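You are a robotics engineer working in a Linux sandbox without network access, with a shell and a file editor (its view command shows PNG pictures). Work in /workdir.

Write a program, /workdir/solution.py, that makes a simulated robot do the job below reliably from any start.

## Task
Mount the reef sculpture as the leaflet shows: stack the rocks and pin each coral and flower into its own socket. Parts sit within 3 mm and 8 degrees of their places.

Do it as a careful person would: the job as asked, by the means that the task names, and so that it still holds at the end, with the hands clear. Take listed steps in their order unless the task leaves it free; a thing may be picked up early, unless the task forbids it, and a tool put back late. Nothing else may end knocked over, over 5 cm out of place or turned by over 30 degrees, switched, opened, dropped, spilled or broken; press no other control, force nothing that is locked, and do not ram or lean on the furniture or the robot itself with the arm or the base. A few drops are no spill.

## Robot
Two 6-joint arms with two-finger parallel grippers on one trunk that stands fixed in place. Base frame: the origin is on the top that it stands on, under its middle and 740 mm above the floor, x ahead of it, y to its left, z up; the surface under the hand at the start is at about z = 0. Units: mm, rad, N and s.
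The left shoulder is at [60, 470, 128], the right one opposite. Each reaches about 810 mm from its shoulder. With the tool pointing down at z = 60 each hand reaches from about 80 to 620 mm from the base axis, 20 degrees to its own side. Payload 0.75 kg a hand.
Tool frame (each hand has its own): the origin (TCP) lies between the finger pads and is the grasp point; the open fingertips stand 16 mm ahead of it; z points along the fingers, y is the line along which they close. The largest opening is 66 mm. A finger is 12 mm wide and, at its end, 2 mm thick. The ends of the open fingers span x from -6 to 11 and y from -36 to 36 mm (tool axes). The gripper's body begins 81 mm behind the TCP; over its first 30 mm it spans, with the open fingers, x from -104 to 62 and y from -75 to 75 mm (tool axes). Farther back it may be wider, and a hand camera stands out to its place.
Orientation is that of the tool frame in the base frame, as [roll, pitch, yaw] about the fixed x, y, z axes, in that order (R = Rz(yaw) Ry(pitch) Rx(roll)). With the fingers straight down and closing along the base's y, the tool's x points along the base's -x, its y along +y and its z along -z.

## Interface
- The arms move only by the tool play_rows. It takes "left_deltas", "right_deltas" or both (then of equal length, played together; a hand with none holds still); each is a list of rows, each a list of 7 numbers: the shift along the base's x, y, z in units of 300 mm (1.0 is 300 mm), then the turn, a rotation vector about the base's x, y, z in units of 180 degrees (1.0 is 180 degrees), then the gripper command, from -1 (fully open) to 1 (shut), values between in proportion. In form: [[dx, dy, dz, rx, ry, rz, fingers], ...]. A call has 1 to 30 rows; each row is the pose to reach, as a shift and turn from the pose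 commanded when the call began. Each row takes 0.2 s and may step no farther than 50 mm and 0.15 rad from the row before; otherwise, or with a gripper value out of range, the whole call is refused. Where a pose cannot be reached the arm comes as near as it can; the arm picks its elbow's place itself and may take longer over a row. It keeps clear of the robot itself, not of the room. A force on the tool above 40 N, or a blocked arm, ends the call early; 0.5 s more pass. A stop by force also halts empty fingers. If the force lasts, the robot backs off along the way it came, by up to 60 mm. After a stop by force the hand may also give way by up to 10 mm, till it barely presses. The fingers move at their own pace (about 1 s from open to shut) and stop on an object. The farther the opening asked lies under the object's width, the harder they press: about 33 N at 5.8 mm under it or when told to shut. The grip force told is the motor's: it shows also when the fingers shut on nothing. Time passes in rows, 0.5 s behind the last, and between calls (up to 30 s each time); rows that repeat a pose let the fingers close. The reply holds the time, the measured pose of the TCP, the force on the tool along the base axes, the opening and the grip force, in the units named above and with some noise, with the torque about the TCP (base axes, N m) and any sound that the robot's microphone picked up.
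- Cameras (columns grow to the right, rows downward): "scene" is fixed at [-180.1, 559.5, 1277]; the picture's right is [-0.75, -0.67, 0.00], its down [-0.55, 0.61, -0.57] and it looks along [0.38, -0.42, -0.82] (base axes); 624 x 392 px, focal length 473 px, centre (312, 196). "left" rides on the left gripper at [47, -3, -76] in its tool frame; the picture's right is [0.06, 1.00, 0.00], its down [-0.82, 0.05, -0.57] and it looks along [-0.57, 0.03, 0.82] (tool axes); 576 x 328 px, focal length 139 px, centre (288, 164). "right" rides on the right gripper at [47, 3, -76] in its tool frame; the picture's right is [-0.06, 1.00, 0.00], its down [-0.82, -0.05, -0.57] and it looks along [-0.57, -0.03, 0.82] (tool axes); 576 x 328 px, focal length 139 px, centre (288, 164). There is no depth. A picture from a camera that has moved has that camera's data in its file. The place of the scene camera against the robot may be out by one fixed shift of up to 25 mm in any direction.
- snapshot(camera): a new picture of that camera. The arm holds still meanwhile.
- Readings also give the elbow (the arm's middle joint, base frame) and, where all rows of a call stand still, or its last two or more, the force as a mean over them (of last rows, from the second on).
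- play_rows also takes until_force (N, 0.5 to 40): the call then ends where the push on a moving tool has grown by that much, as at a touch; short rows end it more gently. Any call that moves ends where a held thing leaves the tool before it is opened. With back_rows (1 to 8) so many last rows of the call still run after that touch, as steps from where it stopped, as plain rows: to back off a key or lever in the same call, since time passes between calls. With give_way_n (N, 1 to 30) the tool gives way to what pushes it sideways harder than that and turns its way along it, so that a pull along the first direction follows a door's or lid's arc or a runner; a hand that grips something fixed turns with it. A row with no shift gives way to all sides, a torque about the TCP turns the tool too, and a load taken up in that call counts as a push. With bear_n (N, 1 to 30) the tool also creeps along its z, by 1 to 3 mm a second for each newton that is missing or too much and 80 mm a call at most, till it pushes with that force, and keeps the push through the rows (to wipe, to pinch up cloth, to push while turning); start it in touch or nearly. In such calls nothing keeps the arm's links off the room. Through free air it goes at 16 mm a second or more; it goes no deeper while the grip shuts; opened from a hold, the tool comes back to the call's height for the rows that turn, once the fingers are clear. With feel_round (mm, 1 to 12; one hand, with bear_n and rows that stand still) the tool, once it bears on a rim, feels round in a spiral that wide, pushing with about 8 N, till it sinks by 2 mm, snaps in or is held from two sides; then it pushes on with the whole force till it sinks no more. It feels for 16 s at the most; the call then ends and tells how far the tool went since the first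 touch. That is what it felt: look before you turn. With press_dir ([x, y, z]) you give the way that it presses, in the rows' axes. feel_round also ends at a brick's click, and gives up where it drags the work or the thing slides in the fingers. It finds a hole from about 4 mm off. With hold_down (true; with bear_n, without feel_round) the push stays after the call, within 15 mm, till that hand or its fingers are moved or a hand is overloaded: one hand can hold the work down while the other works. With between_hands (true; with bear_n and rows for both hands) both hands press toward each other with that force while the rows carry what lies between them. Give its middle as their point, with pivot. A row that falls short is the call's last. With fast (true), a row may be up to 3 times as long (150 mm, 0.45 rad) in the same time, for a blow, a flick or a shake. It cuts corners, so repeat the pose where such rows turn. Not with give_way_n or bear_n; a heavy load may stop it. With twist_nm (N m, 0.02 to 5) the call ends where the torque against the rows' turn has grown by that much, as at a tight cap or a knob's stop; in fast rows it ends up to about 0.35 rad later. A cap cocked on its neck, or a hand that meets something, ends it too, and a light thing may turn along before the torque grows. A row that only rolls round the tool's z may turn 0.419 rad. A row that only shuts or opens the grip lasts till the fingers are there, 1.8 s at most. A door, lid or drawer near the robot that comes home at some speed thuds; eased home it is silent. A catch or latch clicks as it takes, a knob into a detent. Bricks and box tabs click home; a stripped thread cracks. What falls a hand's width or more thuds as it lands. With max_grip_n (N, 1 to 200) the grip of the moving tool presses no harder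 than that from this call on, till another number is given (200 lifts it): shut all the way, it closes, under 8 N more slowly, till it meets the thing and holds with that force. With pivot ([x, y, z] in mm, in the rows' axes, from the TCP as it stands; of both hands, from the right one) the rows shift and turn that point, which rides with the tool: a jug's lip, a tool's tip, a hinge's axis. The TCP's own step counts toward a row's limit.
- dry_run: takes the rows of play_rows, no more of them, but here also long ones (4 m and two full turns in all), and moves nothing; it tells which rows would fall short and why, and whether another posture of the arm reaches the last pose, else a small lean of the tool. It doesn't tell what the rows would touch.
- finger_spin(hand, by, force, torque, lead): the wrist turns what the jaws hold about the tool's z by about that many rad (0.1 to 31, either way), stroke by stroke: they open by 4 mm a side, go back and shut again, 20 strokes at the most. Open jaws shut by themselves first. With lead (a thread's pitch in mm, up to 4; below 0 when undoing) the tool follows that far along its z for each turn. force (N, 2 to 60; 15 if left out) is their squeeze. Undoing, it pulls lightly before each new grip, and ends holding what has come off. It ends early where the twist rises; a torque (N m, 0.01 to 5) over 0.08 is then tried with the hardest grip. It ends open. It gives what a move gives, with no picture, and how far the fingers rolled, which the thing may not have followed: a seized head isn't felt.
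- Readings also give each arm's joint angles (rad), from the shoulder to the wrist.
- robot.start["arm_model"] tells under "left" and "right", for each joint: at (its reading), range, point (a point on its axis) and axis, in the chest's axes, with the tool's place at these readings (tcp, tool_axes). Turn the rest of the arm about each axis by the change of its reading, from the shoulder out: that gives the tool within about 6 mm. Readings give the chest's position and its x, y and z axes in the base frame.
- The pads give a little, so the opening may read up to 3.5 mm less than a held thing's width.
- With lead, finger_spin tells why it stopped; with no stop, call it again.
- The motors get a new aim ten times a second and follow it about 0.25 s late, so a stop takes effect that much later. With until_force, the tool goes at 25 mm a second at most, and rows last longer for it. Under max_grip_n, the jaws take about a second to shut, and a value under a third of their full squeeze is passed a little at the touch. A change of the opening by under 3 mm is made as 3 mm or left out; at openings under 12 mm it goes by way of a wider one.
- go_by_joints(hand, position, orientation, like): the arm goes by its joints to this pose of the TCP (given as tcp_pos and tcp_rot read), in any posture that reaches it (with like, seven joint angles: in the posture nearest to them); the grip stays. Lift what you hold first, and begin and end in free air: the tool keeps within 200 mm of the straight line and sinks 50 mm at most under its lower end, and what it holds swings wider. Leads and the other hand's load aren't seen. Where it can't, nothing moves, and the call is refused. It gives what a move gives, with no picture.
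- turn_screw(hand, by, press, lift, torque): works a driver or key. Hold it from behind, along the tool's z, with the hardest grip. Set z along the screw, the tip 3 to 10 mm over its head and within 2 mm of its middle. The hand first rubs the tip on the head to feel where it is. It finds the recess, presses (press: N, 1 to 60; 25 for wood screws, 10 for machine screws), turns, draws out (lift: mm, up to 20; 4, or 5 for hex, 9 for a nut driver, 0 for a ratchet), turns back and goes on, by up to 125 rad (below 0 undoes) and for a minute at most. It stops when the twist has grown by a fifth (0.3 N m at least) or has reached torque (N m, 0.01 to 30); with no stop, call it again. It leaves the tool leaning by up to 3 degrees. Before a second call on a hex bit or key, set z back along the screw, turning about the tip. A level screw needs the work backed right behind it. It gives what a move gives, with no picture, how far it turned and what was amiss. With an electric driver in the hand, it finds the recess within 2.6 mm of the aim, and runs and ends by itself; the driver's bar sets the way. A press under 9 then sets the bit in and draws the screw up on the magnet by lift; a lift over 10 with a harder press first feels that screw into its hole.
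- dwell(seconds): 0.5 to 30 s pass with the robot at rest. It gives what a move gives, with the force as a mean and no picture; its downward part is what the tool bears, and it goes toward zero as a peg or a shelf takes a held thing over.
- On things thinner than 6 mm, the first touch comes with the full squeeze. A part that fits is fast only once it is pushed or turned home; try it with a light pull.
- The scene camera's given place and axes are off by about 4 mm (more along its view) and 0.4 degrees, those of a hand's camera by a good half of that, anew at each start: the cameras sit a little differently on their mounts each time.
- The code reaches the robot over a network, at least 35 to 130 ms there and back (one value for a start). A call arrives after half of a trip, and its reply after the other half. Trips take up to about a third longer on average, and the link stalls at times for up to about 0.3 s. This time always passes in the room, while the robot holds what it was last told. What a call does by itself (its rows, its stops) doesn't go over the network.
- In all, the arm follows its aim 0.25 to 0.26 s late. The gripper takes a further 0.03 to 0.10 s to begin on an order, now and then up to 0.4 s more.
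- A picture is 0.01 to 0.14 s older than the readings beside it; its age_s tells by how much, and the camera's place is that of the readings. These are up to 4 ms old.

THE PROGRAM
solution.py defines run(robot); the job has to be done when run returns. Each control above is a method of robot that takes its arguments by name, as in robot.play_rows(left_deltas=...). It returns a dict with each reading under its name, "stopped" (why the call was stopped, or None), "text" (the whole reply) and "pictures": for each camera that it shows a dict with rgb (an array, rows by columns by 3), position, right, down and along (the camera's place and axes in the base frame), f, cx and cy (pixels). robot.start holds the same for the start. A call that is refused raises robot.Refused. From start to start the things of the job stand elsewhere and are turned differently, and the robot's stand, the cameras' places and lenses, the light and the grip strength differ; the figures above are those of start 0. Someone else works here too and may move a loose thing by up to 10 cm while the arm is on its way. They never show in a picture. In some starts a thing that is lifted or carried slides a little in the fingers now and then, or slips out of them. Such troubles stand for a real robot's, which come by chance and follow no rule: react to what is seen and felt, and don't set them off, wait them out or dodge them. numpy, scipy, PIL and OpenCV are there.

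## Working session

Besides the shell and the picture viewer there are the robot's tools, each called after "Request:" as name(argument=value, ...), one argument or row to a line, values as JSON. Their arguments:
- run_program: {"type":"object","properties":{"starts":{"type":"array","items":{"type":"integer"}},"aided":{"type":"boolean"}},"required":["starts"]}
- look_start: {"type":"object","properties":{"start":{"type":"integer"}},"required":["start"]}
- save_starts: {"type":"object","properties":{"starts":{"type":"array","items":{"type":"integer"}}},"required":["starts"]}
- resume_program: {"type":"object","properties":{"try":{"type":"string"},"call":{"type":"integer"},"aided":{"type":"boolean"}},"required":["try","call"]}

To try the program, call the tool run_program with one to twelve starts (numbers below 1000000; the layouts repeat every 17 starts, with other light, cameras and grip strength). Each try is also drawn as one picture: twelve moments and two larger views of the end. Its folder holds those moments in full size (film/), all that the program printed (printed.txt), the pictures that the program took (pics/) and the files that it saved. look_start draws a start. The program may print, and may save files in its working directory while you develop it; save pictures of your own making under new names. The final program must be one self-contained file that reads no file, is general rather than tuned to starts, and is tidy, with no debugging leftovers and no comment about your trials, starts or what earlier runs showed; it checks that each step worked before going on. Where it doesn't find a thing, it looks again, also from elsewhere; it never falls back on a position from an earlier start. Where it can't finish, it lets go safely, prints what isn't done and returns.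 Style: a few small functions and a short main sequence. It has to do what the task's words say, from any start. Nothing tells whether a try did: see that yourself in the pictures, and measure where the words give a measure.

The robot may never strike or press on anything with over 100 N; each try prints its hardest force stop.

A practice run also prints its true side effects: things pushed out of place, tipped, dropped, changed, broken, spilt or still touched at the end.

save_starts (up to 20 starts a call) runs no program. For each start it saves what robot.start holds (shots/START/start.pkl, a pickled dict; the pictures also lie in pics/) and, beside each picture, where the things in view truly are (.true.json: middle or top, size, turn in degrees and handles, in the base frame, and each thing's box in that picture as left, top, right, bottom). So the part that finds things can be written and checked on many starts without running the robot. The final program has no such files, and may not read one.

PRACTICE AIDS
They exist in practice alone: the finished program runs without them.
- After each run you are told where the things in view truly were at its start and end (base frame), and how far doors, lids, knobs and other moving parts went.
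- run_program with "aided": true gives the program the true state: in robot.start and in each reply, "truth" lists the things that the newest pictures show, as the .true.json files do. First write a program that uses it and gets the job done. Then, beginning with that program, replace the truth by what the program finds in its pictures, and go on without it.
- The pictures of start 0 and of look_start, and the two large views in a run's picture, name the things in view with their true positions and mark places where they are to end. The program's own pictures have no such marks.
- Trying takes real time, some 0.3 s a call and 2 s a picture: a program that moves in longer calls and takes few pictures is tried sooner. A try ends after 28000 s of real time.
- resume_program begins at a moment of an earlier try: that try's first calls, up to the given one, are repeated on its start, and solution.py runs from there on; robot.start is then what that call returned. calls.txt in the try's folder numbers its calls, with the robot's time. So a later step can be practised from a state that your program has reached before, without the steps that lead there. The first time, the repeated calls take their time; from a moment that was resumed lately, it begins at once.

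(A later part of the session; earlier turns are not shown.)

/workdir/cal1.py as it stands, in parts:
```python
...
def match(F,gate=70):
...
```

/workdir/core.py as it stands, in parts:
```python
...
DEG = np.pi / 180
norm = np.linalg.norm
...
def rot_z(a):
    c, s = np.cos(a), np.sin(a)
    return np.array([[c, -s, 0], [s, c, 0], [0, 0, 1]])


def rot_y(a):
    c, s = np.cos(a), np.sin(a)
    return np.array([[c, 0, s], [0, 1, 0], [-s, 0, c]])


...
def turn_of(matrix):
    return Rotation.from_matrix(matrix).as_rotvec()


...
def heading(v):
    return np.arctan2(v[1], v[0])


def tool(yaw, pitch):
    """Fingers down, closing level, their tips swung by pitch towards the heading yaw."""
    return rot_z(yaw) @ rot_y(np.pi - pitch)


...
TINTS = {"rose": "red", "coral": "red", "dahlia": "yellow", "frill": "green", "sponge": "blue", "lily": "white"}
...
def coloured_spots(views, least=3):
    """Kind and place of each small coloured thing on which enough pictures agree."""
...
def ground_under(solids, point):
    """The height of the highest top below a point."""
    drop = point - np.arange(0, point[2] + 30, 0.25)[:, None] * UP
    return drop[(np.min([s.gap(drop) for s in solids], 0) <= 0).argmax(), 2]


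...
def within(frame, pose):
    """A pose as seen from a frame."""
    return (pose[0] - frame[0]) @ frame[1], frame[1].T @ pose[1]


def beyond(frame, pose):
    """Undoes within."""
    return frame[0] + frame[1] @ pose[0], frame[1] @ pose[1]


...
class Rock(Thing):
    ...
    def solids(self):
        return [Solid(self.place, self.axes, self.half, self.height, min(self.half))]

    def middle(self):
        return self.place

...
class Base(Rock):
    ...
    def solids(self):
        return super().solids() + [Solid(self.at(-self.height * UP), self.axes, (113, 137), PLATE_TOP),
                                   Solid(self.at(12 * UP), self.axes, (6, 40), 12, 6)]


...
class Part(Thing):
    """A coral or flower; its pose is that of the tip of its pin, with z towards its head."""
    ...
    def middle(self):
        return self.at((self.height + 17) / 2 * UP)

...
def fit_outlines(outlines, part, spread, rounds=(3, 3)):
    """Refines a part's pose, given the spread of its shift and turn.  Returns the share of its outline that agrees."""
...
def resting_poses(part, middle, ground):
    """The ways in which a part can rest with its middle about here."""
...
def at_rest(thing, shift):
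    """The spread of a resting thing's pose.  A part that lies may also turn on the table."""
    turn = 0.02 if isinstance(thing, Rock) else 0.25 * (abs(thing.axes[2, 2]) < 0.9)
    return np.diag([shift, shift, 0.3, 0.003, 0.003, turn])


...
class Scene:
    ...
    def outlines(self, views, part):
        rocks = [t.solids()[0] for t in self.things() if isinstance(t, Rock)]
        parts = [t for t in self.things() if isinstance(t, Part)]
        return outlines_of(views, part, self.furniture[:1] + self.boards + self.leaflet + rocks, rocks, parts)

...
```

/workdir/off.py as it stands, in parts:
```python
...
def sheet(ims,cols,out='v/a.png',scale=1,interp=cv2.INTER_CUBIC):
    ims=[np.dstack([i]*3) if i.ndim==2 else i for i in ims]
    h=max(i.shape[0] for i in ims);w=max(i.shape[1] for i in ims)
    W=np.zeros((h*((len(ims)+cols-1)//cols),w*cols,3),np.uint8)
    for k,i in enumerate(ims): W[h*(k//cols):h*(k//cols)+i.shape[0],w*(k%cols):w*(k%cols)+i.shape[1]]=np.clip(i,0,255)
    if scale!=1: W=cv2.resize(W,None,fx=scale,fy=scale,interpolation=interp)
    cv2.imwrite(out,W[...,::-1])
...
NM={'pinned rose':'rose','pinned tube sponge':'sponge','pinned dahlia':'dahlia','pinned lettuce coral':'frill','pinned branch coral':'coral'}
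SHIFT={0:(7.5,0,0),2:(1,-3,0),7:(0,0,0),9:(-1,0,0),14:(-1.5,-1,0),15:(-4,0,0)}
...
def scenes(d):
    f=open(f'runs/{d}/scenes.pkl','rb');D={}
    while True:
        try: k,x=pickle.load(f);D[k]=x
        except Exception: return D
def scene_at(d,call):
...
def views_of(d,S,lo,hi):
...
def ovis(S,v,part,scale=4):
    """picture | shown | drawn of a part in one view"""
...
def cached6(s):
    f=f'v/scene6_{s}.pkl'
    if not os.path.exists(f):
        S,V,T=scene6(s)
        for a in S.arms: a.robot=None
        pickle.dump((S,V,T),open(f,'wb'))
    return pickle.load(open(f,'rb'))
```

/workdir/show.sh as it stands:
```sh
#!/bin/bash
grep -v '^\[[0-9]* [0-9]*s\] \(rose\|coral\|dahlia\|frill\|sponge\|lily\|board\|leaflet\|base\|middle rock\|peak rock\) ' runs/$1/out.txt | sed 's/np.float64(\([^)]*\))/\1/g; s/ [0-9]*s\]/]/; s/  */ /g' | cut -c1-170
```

```bash
cd /workdir && export OMP_NUM_THREADS=1 OPENBLAS_NUM_THREADS=1 && cat > t10.py <<'EOF'
from off import *
import re
core.note=lambda *a:0
ims=[]
for d in sys.argv[1:]:
    for line in open(f'runs/{d}/out.txt'):
        m=re.match(r'\[(\d+) \d+s\] examined (\w+) (\w+) \[(.*)\] (\S+) (\S+)',line)
        if not m or m[2] not in TINTS: continue
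        k=int(m[1]);S=scene_at(d,k-1);lo=max(c for c in scenes(d) if c<k);V=views_of(d,S,lo+1,k)
        pl=np.array(m[4].split(),float);ax=rot_z(float(m[6])*DEG)@rot_y(float(m[5])*DEG);q=Part(m[2],pl,ax)
        if not V: print(k,m[2],'no views');continue
        p=min([p for p in S.parts if p.name==m[2]],key=lambda p:norm(p.middle()-q.middle()));p.pose=q.pose
        T=[t for v in V.values() for t in v.truth or [] if NM.get(t['name'])==p.name and norm(np.array(t['centre'])[:2]-p.middle()[:2])<30]
        O=S.outlines(list(V.values()),p);g=ground_under(S.solids(*S.parts),p.middle());R={}
        for pose in resting_poses(p,p.middle(),g):
            p.pose=pose;a=fit_outlines(O,p,at_rest(p,5),(2,3));t=(round(np.arccos(p.axes[2,2])/DEG/2)*2,round(p.place[2]/7))
            if a>R.get(t,(0,))[0]: R[t]=a,p.pose
        R=sorted(R.items(),key=lambda r:-r[1][0])
        print(k,p.name,len(O),'truth',T and (T[0].get('tilt'),T[0]['centre'][2]),[(t[0],round(float(a[0]),2)) for t,a in R[:4]])
        if R and (R[0][0][0]>5 or R[0][1][0]<0.6):
            p.pose=R[0][1][1];k3=[i for i in (ovis(S,v,p,2.4) for v in V.values()) if i is not None][:3];ims+=k3+[np.zeros((9,9,3))]*(3-len(k3))
sheet(ims,3)
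EOF
python t10.py 011_start7 011_start4
```

```text
235 frill 3 truth (0, 27.0) [(0, 0.87), (64, 0.77), (180, 0.77), (90, 0.76)]
275 rose 3 truth (0, 24.0) [(0, 0.91), (180, 0.84), (58, 0.78), (90, 0.7)]
333 coral 3 truth (0, 27.0) [(0, 0.76), (66, 0.65), (90, 0.64), (180, 0.63)]
389 sponge 3 truth (0, 25.0) [(0, 0.84)]
436 dahlia 3 truth (0, 19.0) [(0, 0.87), (90, 0.64), (58, 0.63), (58, 0.62)]Traceback (most recent call last):
  File "/workdir/t10.py", line 16, in <module>
    p.pose=pose;a=fit_outlines(O,p,at_rest(p,5),(2,3));t=(round(np.arccos(p.axes[2,2])/DEG/2)*2,round(p.place[2]/7))
                  ~~~~~~~~~~~~^^^^^^^^^^^^^^^^^^^^^^^^
  File "/workdir/core.py", line 830, in fit_outlines
    trust = np.concatenate([np.full(len(o.shown), 1.0 / o.blur) for o in outlines])
ValueError: need at least one array to concatenate
```

View /workdir/v/a.png

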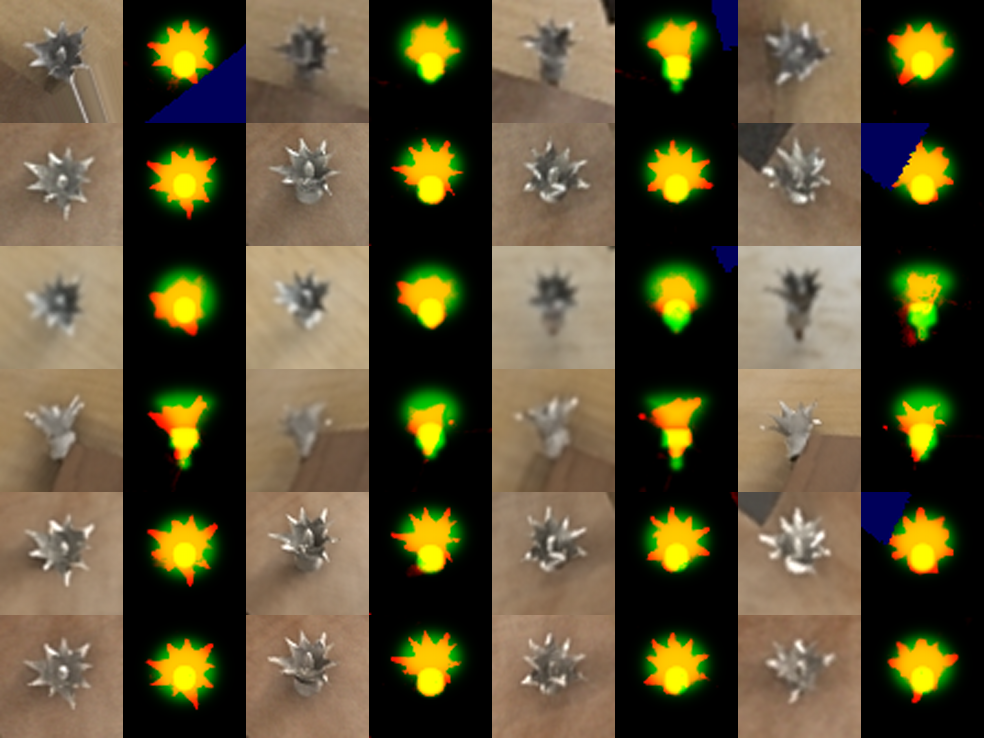

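```bash
cd /workdir && export OMP_NUM_THREADS=1 OPENBLAS_NUM_THREADS=1 && sed -i "s/;R={}$/;R={}\n        if not O: print(k,p.name,'no outlines',len(V),p.middle(),[v.eye for v in V.values()]);continue/" t10.py && python t10.py 011_start7 011_start4
```

```text
235 frill 3 truth (0, 27.0) [(0, 0.87), (64, 0.77), (180, 0.77), (90, 0.76)]
275 rose 3 truth (0, 24.0) [(0, 0.91), (180, 0.84), (58, 0.78), (90, 0.7)]
333 coral 3 truth (0, 27.0) [(0, 0.76), (66, 0.65), (90, 0.64), (180, 0.63)]
389 sponge 3 truth (0, 25.0) [(0, 0.84)]
436 dahlia 3 truth (0, 19.0) [(0, 0.87), (90, 0.64), (58, 0.63), (58, 0.62)]
468 dahlia no outlines 5 [304.1 442.   10.3] [array([ 298.26, -207.45,  164.3 ]), array([ 298.71, -201.65,  155.73]), array([ 299.08, -199.77,  145.53]), array([ 299.95, -200.01,  126.19]), array([ 300.52, -199.94,  160.46])]
575 dahlia 3 truth (180, 19.0) [(180, 0.79), (58, 0.73), (90, 0.68)]
605 dahlia 3 truth (90, 17.0) [(90, 0.81), (58, 0.72), (180, 0.7), (0, 0.62)]
635 dahlia 3 truth (90, 16.0) [(90, 0.82), (58, 0.73), (180, 0.71), (0, 0.6)]
674 dahlia 3 truth (57, 12.0) [(58, 0.83), (180, 0.77), (90, 0.74), (0, 0.6)]
722 sponge 3 truth (0, 25.0) [(0, 0.85)]
760 frill 3 truth (0, 27.0) [(0, 0.91), (64, 0.84), (90, 0.79), (180, 0.78)]
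811 rose 3 truth (0, 24.0) [(0, 0.91), (180, 0.84), (58, 0.78), (90, 0.68)]
853 coral 3 truth (66, 10.0) [(66, 0.75), (90, 0.63), (180, 0.54)]
1022 coral 3 truth (0, 27.0) [(0, 0.74), (180, 0.67), (90, 0.65), (66, 0.63)]
1179 coral 3 truth (0, 49.0) [(0, 0.72), (66, 0.64), (180, 0.62), (90, 0.62)]
1218 dahlia 3 truth (0, 26.0) [(0, 0.91), (180, 0.86), (58, 0.86), (90, 0.8)]
1260 rose 3 truth (0, 17.0) [(0, 0.9), (90, 0.65), (58, 0.63), (58, 0.63)]
1301 sponge 3 truth [] [(0, 0.82)]
198 frill 3 truth (0, 27.0) [(0, 0.9), (64, 0.81), (90, 0.77), (180, 0.75)]
236 rose 3 truth (0, 24.0) [(0, 0.89), (180, 0.85), (58, 0.77), (90, 0.67)]
263 rose 3 truth [] [(58, 0.0), (90, 0.0), (0, 0.0)]
369 rose 3 truth [] [(180, 0.85), (58, 0.71), (90, 0.66)]
```

View /workdir/v/a.png

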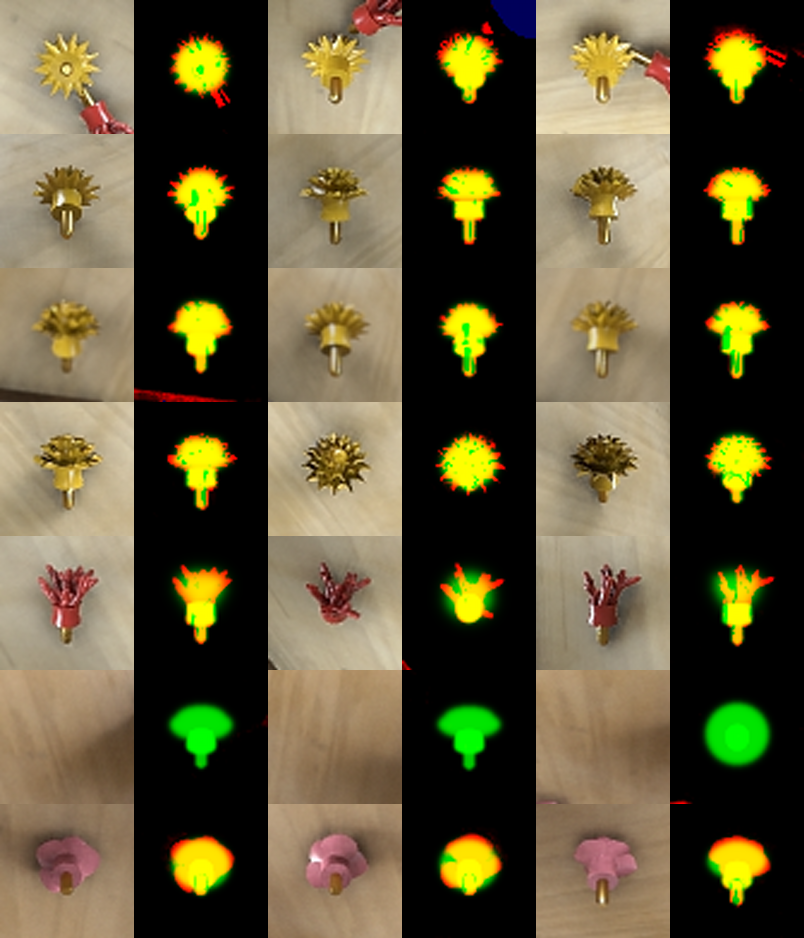

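```bash
cd /workdir && ./show.sh 011_start7 | awk -F'[][]' '$2>=460 && $2<=725' | grep -v ' fit \| seat [0-9]\| ring \|at grip' | head -70
```

```text
[463] in 0.62 -0.79 [ 2.3 0.5 -0.8]
[468] seated dahlia True [ 0.4 0.6 -2.1]
[468] ===== dahlia base [ 0. 111. -13.]
[468] examined dahlia False [304.1 442. 37.8] 180 121
[468] TROUBLE the dahlia is not where it was
[568] dropped
[568] ===== dahlia base [ 0. 111. -13.]
[575] dahlia [(0.74, 180), (0.71, 58), (0.71, 58), (0.71, 58)]
[575] coral [(0.64, 66), (0.64, 66), (0.64, 66), (0.61, 90)]
[575] examined dahlia True [304.1 443.8 37.3] 180 -16
[575] grip dahlia left score 2.71 pick 1.5 hold 140.0
[588] hold [ 0.6 -0.1 -0.6] [0. 0.5 0. ] 31.9
[588] seat plan -inf None
[588] lay 6.01 [189.3 56.2 2.5]
[599] ===== dahlia base [ 0. 111. -13.]
[605] dahlia [(0.65, 58), (0.64, 180), (0.64, 58), (0.64, 90)]
[605] examined dahlia True [180.5 23.4 3.2] 58 107
[605] grip dahlia right score 7.63 pick 7.32 hold 70.0
[622] hold [ 0.3 -2.8 4.7] [-0. 1.1 0. ] 34.3
[622] seat plan -inf None
[622] lay 7.36 [170.7 23.8 2.5]
[629] ===== dahlia base [ 0. 111. -13.]
[635] dahlia [(0.73, 90), (0.69, 90), (0.69, 58), (0.69, 58)]
[635] examined dahlia True [208.6 53.9 16.4] 90 -160
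[635] grip dahlia left score 7.49 pick 7.28 hold 90.0
[657] hold [-0.2 -0.1 -0.9] [-0. 1.7 0.1] 31.4
[657] seat plan -inf None
[657] lay 7.22 [125.7 92. 2.5]
[668] ===== dahlia base [ 0. 111. -13.]
[674] dahlia [(0.7, 58), (0.7, 58), (0.69, 180), (0.67, 58)]
[674] examined dahlia True [118.8 98.1 2. ] 58 -42
[674] grip dahlia left score 9.15 pick 7.35 hold 30.0
[690] hold [-0.3 0.3 0.8] [ 0.1 -1.2 -0. ] 31.4
[690] seat plan 6.99 (5.410520681182422, 0.0)
[692] hold [ 0.1 -0.9 -1.6] [ 0.2 -0.2 -0.1] 31.4
[699] hold [ 0.5 -0.8 -0.5] [-0.1 -1.1 0. ] 31.4
[705] over (0, 0) [-0.3 -0.1 -0. ]
[710] in -0.91 -0.97 [-0.4 -0.6 -1. ]
[715] seated dahlia True [0.3 0.1 0. ]
[715] ===== sponge base [-52.9 -90. -13. ]
[722] sponge [(0.73, 0)]
[722] examined sponge True [ 590.5 -424.6 -0.6] 0 -4
[722] grip sponge right score 9.1 pick 7.57 hold 30.0
```

```bash
cd /workdir && export OMP_NUM_THREADS=1 OPENBLAS_NUM_THREADS=1 && cat > t11.py <<'EOF'
from off import *
import re
core.note=lambda *a:0
ims=[]
for d in sys.argv[1:]:
    sc=scenes(d);ks=sorted(sc)
    for a,b in zip(ks,ks[1:]):
        S=scene_at(d,a);arm=[x for x in S.arms if x.held]
        if not arm or not isinstance(arm[0].held,Part): continue
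        arm=arm[0];p=arm.held;V=views_of(d,S,a,b);V=[(k,v) for k,v in V.items() if v.arm is arm and 24<v.width<37][:3]
        out=[];h0=arm.hold
        for k,v in V:
            p.pose=beyond(v.tool,h0);O=S.outlines([v],p)
            if not O: out.append('none');continue
            spread=np.kron(np.eye(2), rot_z(heading(v.tool[1][:, 1]))) * [0.7, 1.2, 4.0, 0.05, 0.02, 0.02]
            ag=fit_outlines(O,p,spread,(4,4));dv=(p.place-beyond(v.tool,h0)[0])@rot_z(heading(v.tool[1][:, 1]))
            out.append(f"{ag:.2f} {np.round(dv,1)} {turn_of(within(v.tool,p.pose)[1]@h0[1].T)[1]/DEG:.1f}")
            if k==V[-1][0]: ims.append(ovis(S,v,p,2.6))
        print(a,p.name,round(np.degrees(np.arctan2(-h0[1][0, 2], -h0[1][2, 2]))),*out,sep=' | ')
sheet(ims,4)
EOF
python t11.py 011_start7 011_start4 010_start3
```

```text
245 | frill | 36 | 0.93 [-0.1 -1.4 -0.7] -0.7 | 0.89 [ 0.6 -1.4 -0.8] -1.0 | 0.90 [ 1.  -2.2 -1.1] -2.1
293 | rose | 15 | 0.94 [-0.2 -0.9  2.1] -1.1 | 0.94 [-0.3 -1.   1.9] -0.7 | 0.95 [-0.3 -1.   1.9] -0.9
350 | coral | 32 | 0.79 [0.2 0.1 0.6] 0.6 | 0.84 [ 0.5 -1.   0.2] -1.2 | 0.77 [ 0.5 -1.   0.4] -0.9
408 | sponge | 30 | 0.69 [0.8 1.1 0.6] 2.8 | 0.90 [0.4 3.  2. ] 3.6 | 0.88 [0.1 2.3 1.4] 2.7
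449 | dahlia | 20 | 0.90 [0.5 0.  0.2] 0.7 | 0.91 [ 0.4 -1.  -0. ] -1.0 | 0.90 [ 0.3 -1.1 -0.4] -1.1
588 | dahlia | 141 | 0.86 [ 0.2 -0.4  1.2] 0.3
622 | dahlia | 71 | 0.75 [ 0.1 -0.   0.6] 2.3
657 | dahlia | 92 | 0.86 [-0.2  1.9  0.9] -2.0
690 | dahlia | 29 | 0.85 [ 0.   0.3 -0.1] 0.6 | 0.87 [-0.2 -0.9 -1. ] -0.9 | 0.86 [-0.1 -1.1 -0.7] -1.2
732 | sponge | 25 | 0.85 [ 0.8 -0.6  0.7] -0.1 | 0.91 [1.  0.3 0.3] 0.1 | 0.90 [1.1 0.2 0.2] -0.0
780 | frill | 30 | 0.94 [-0.  -0.1 -0.2] 0.6 | 0.88 [-0.1 -0.3 -0.6] -0.1 | 0.88 [-0.1 -0.5 -0.6] -0.5
828 | rose | 26 | 0.93 [-0.1 -0.8  2.2] -0.5 | 0.91 [ 0.1 -0.9  2.3] -0.5 | 0.92 [-0.1 -1.1  2.1] -1.1
874 | coral | 49 | 0.79 [-0.6 -0.3  2.5] 1.8 | 0.76 [-0.7  0.7  0.7] 0.4 | 0.78 [-0.7  1.4  0.7] 1.2
1042 | coral | 36 | 0.81 [-0.1 -0.7  0.2] -0.6 | 0.77 [ 0.  -1.5 -0. ] -1.5 | 0.77 [ 0.  -1.6 -0.1] -1.6
1045 | coral | 35 | 0.75 [ 0.1 -0.5  0.2] -0.3
1096 | coral | 35 | 0.72 [ 0.1 -0.5  0.2] -0.3 | 0.68 [-0.  -0.8  1.7] -0.6
1111 | coral | 37
1162 | coral | 37
1189 | coral | 30 | 0.78 [ 0.2 -0.5  0.4] -0.7 | 0.73 [ 0.2 -0.3  0.6] -0.2 | 0.76 [ 0.1 -0.3  0.7] -0.2
1231 | dahlia | 22 | 0.91 [ 0.1 -1.2  0. ] -1.4 | 0.91 [ 0.2 -1.7 -0.5] -1.8 | 0.90 [ 0.4 -2.3 -0.8] -3.0
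1273 | rose | 33 | 0.89 [-1.1  0.6  2.7] 0.6 | 0.79 [-1.4 -1.3  0.9] -1.9 | 0.89 [-1.2 -0.7  1.7] -1.8
209 | frill | 22 | 0.94 [-0.8 -1.1 -0.3] -0.6 | 0.89 [-0.9 -0.8  0.8] -0.2 | 0.83 [-0.8 -1.9 -0.2] -1.2
246 | rose | 13 | 0.92 [-0.1 -0.1  2.9] -1.0
380 | rose | 140 | 0.90 [ 0.1 -0.8  1.1] 0.9
336 | frill | 50 | 0.80 [ 0.  -1.2 -0.5] 0.2 | 0.86 [ 0.1 -2.3 -1.6] -1.8 | 0.84 [ 0.1 -2.1 -1.2] -2.1Traceback (most recent call last):
  File "/workdir/t11.py", line 20, in <module>
    sheet(ims,4)
    ~~~~~^^^^^^^
  File "/workdir/off.py", line 5, in sheet
    ims=[np.dstack([i]*3) if i.ndim==2 else i for i in ims]
                             ^^^^^^
AttributeError: 'NoneType' object has no attribute 'ndim'
```

View /workdir/v/a.png

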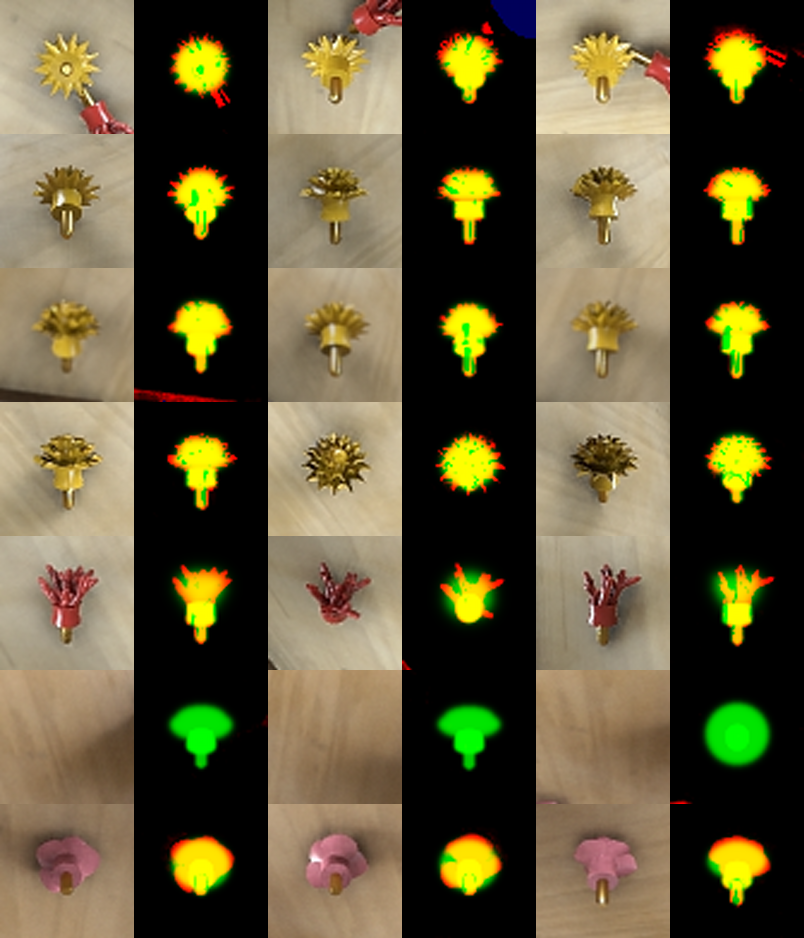

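```bash
cd /workdir && export OMP_NUM_THREADS=1 OPENBLAS_NUM_THREADS=1 && sed -i 's/^sheet(ims,4)/sheet([i for i in ims if i is not None][:20],4)/' t11.py && python t11.py 011_start7 > /dev/null && echo ok
```

```text
ok
```

View /workdir/v/a.png

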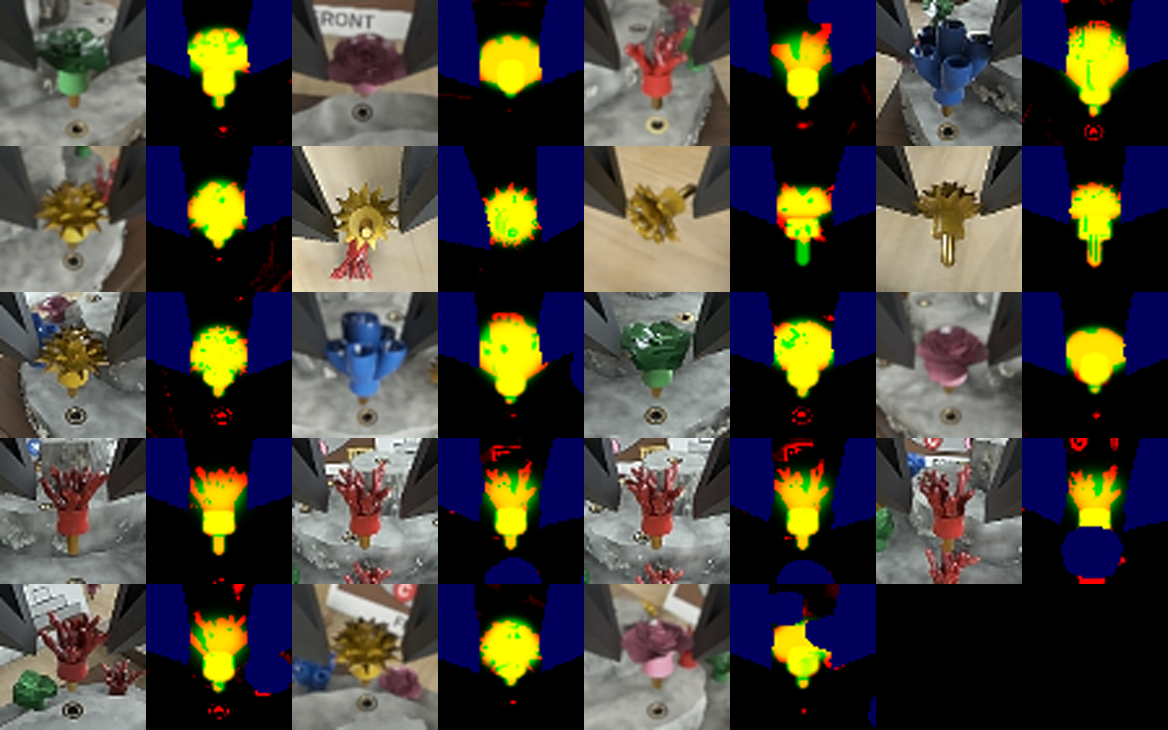

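```bash
cd /workdir && export OMP_NUM_THREADS=1 OPENBLAS_NUM_THREADS=1 && python - <<'EOF'
from off import *
S,V,T=cached6(0)
for t in T:
    if t['name'] in NM:
        d=min([norm(np.array(t['centre'])[:2]+SHIFT[0][:2]-p.middle()[:2]) for p in S.parts if p.name==NM[t['name']]])
        if d>15: print(t)
print(sorted((p.name,*np.round(p.middle())) for p in S.parts if p.name in('frill','sponge','rose','coral','dahlia')).__repr__().replace('np.float64',''))
print([(k,np.round(p),n) for k,p,n in coloured_spots(V,2) if p[2]<60 and all(norm(p-q.middle())>20 for q in S.parts)])
EOF
```

```text
{'name': 'pinned rose', 'centre': [185.0, -333.0, 17.0], 'size': [34.0, 34.0, 34.0], 'yaw': 77.0, 'tilt': 0, 'foot_top_z': [0.0, 34.0]}
[('coral', (336.0), (258.0), (36.0)), ('coral', (437.0), (445.0), (12.0)), ('coral', (668.0), (-413.0), (29.0)), ('dahlia', (329.0), (474.0), (16.0)), ('dahlia', (335.0), (-576.0), (27.0)), ('dahlia', (591.0), (-316.0), (27.0)), ('frill', (170.0), (337.0), (28.0)), ('frill', (223.0), (-478.0), (28.0)), ('frill', (475.0), (-420.0), (35.0)), ('rose', (249.0), (-417.0), (33.0)), ('rose', (325.0), (-341.0), (32.0)), ('rose', (656.0), (-338.0), (25.0)), ('sponge', (250.0), (-267.0), (40.0)), ('sponge', (256.0), (334.0), (40.0)), ('sponge', (401.0), (-268.0), (40.0))]
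[('rose', array([574., -17.,  51.]), 11), ('coral', array([574.,  52.,  51.]), 10), ('dahlia', array([567., -90.,  40.]), 5), ('dahlia', array([ 258., -151.,   14.]), 4)]
```

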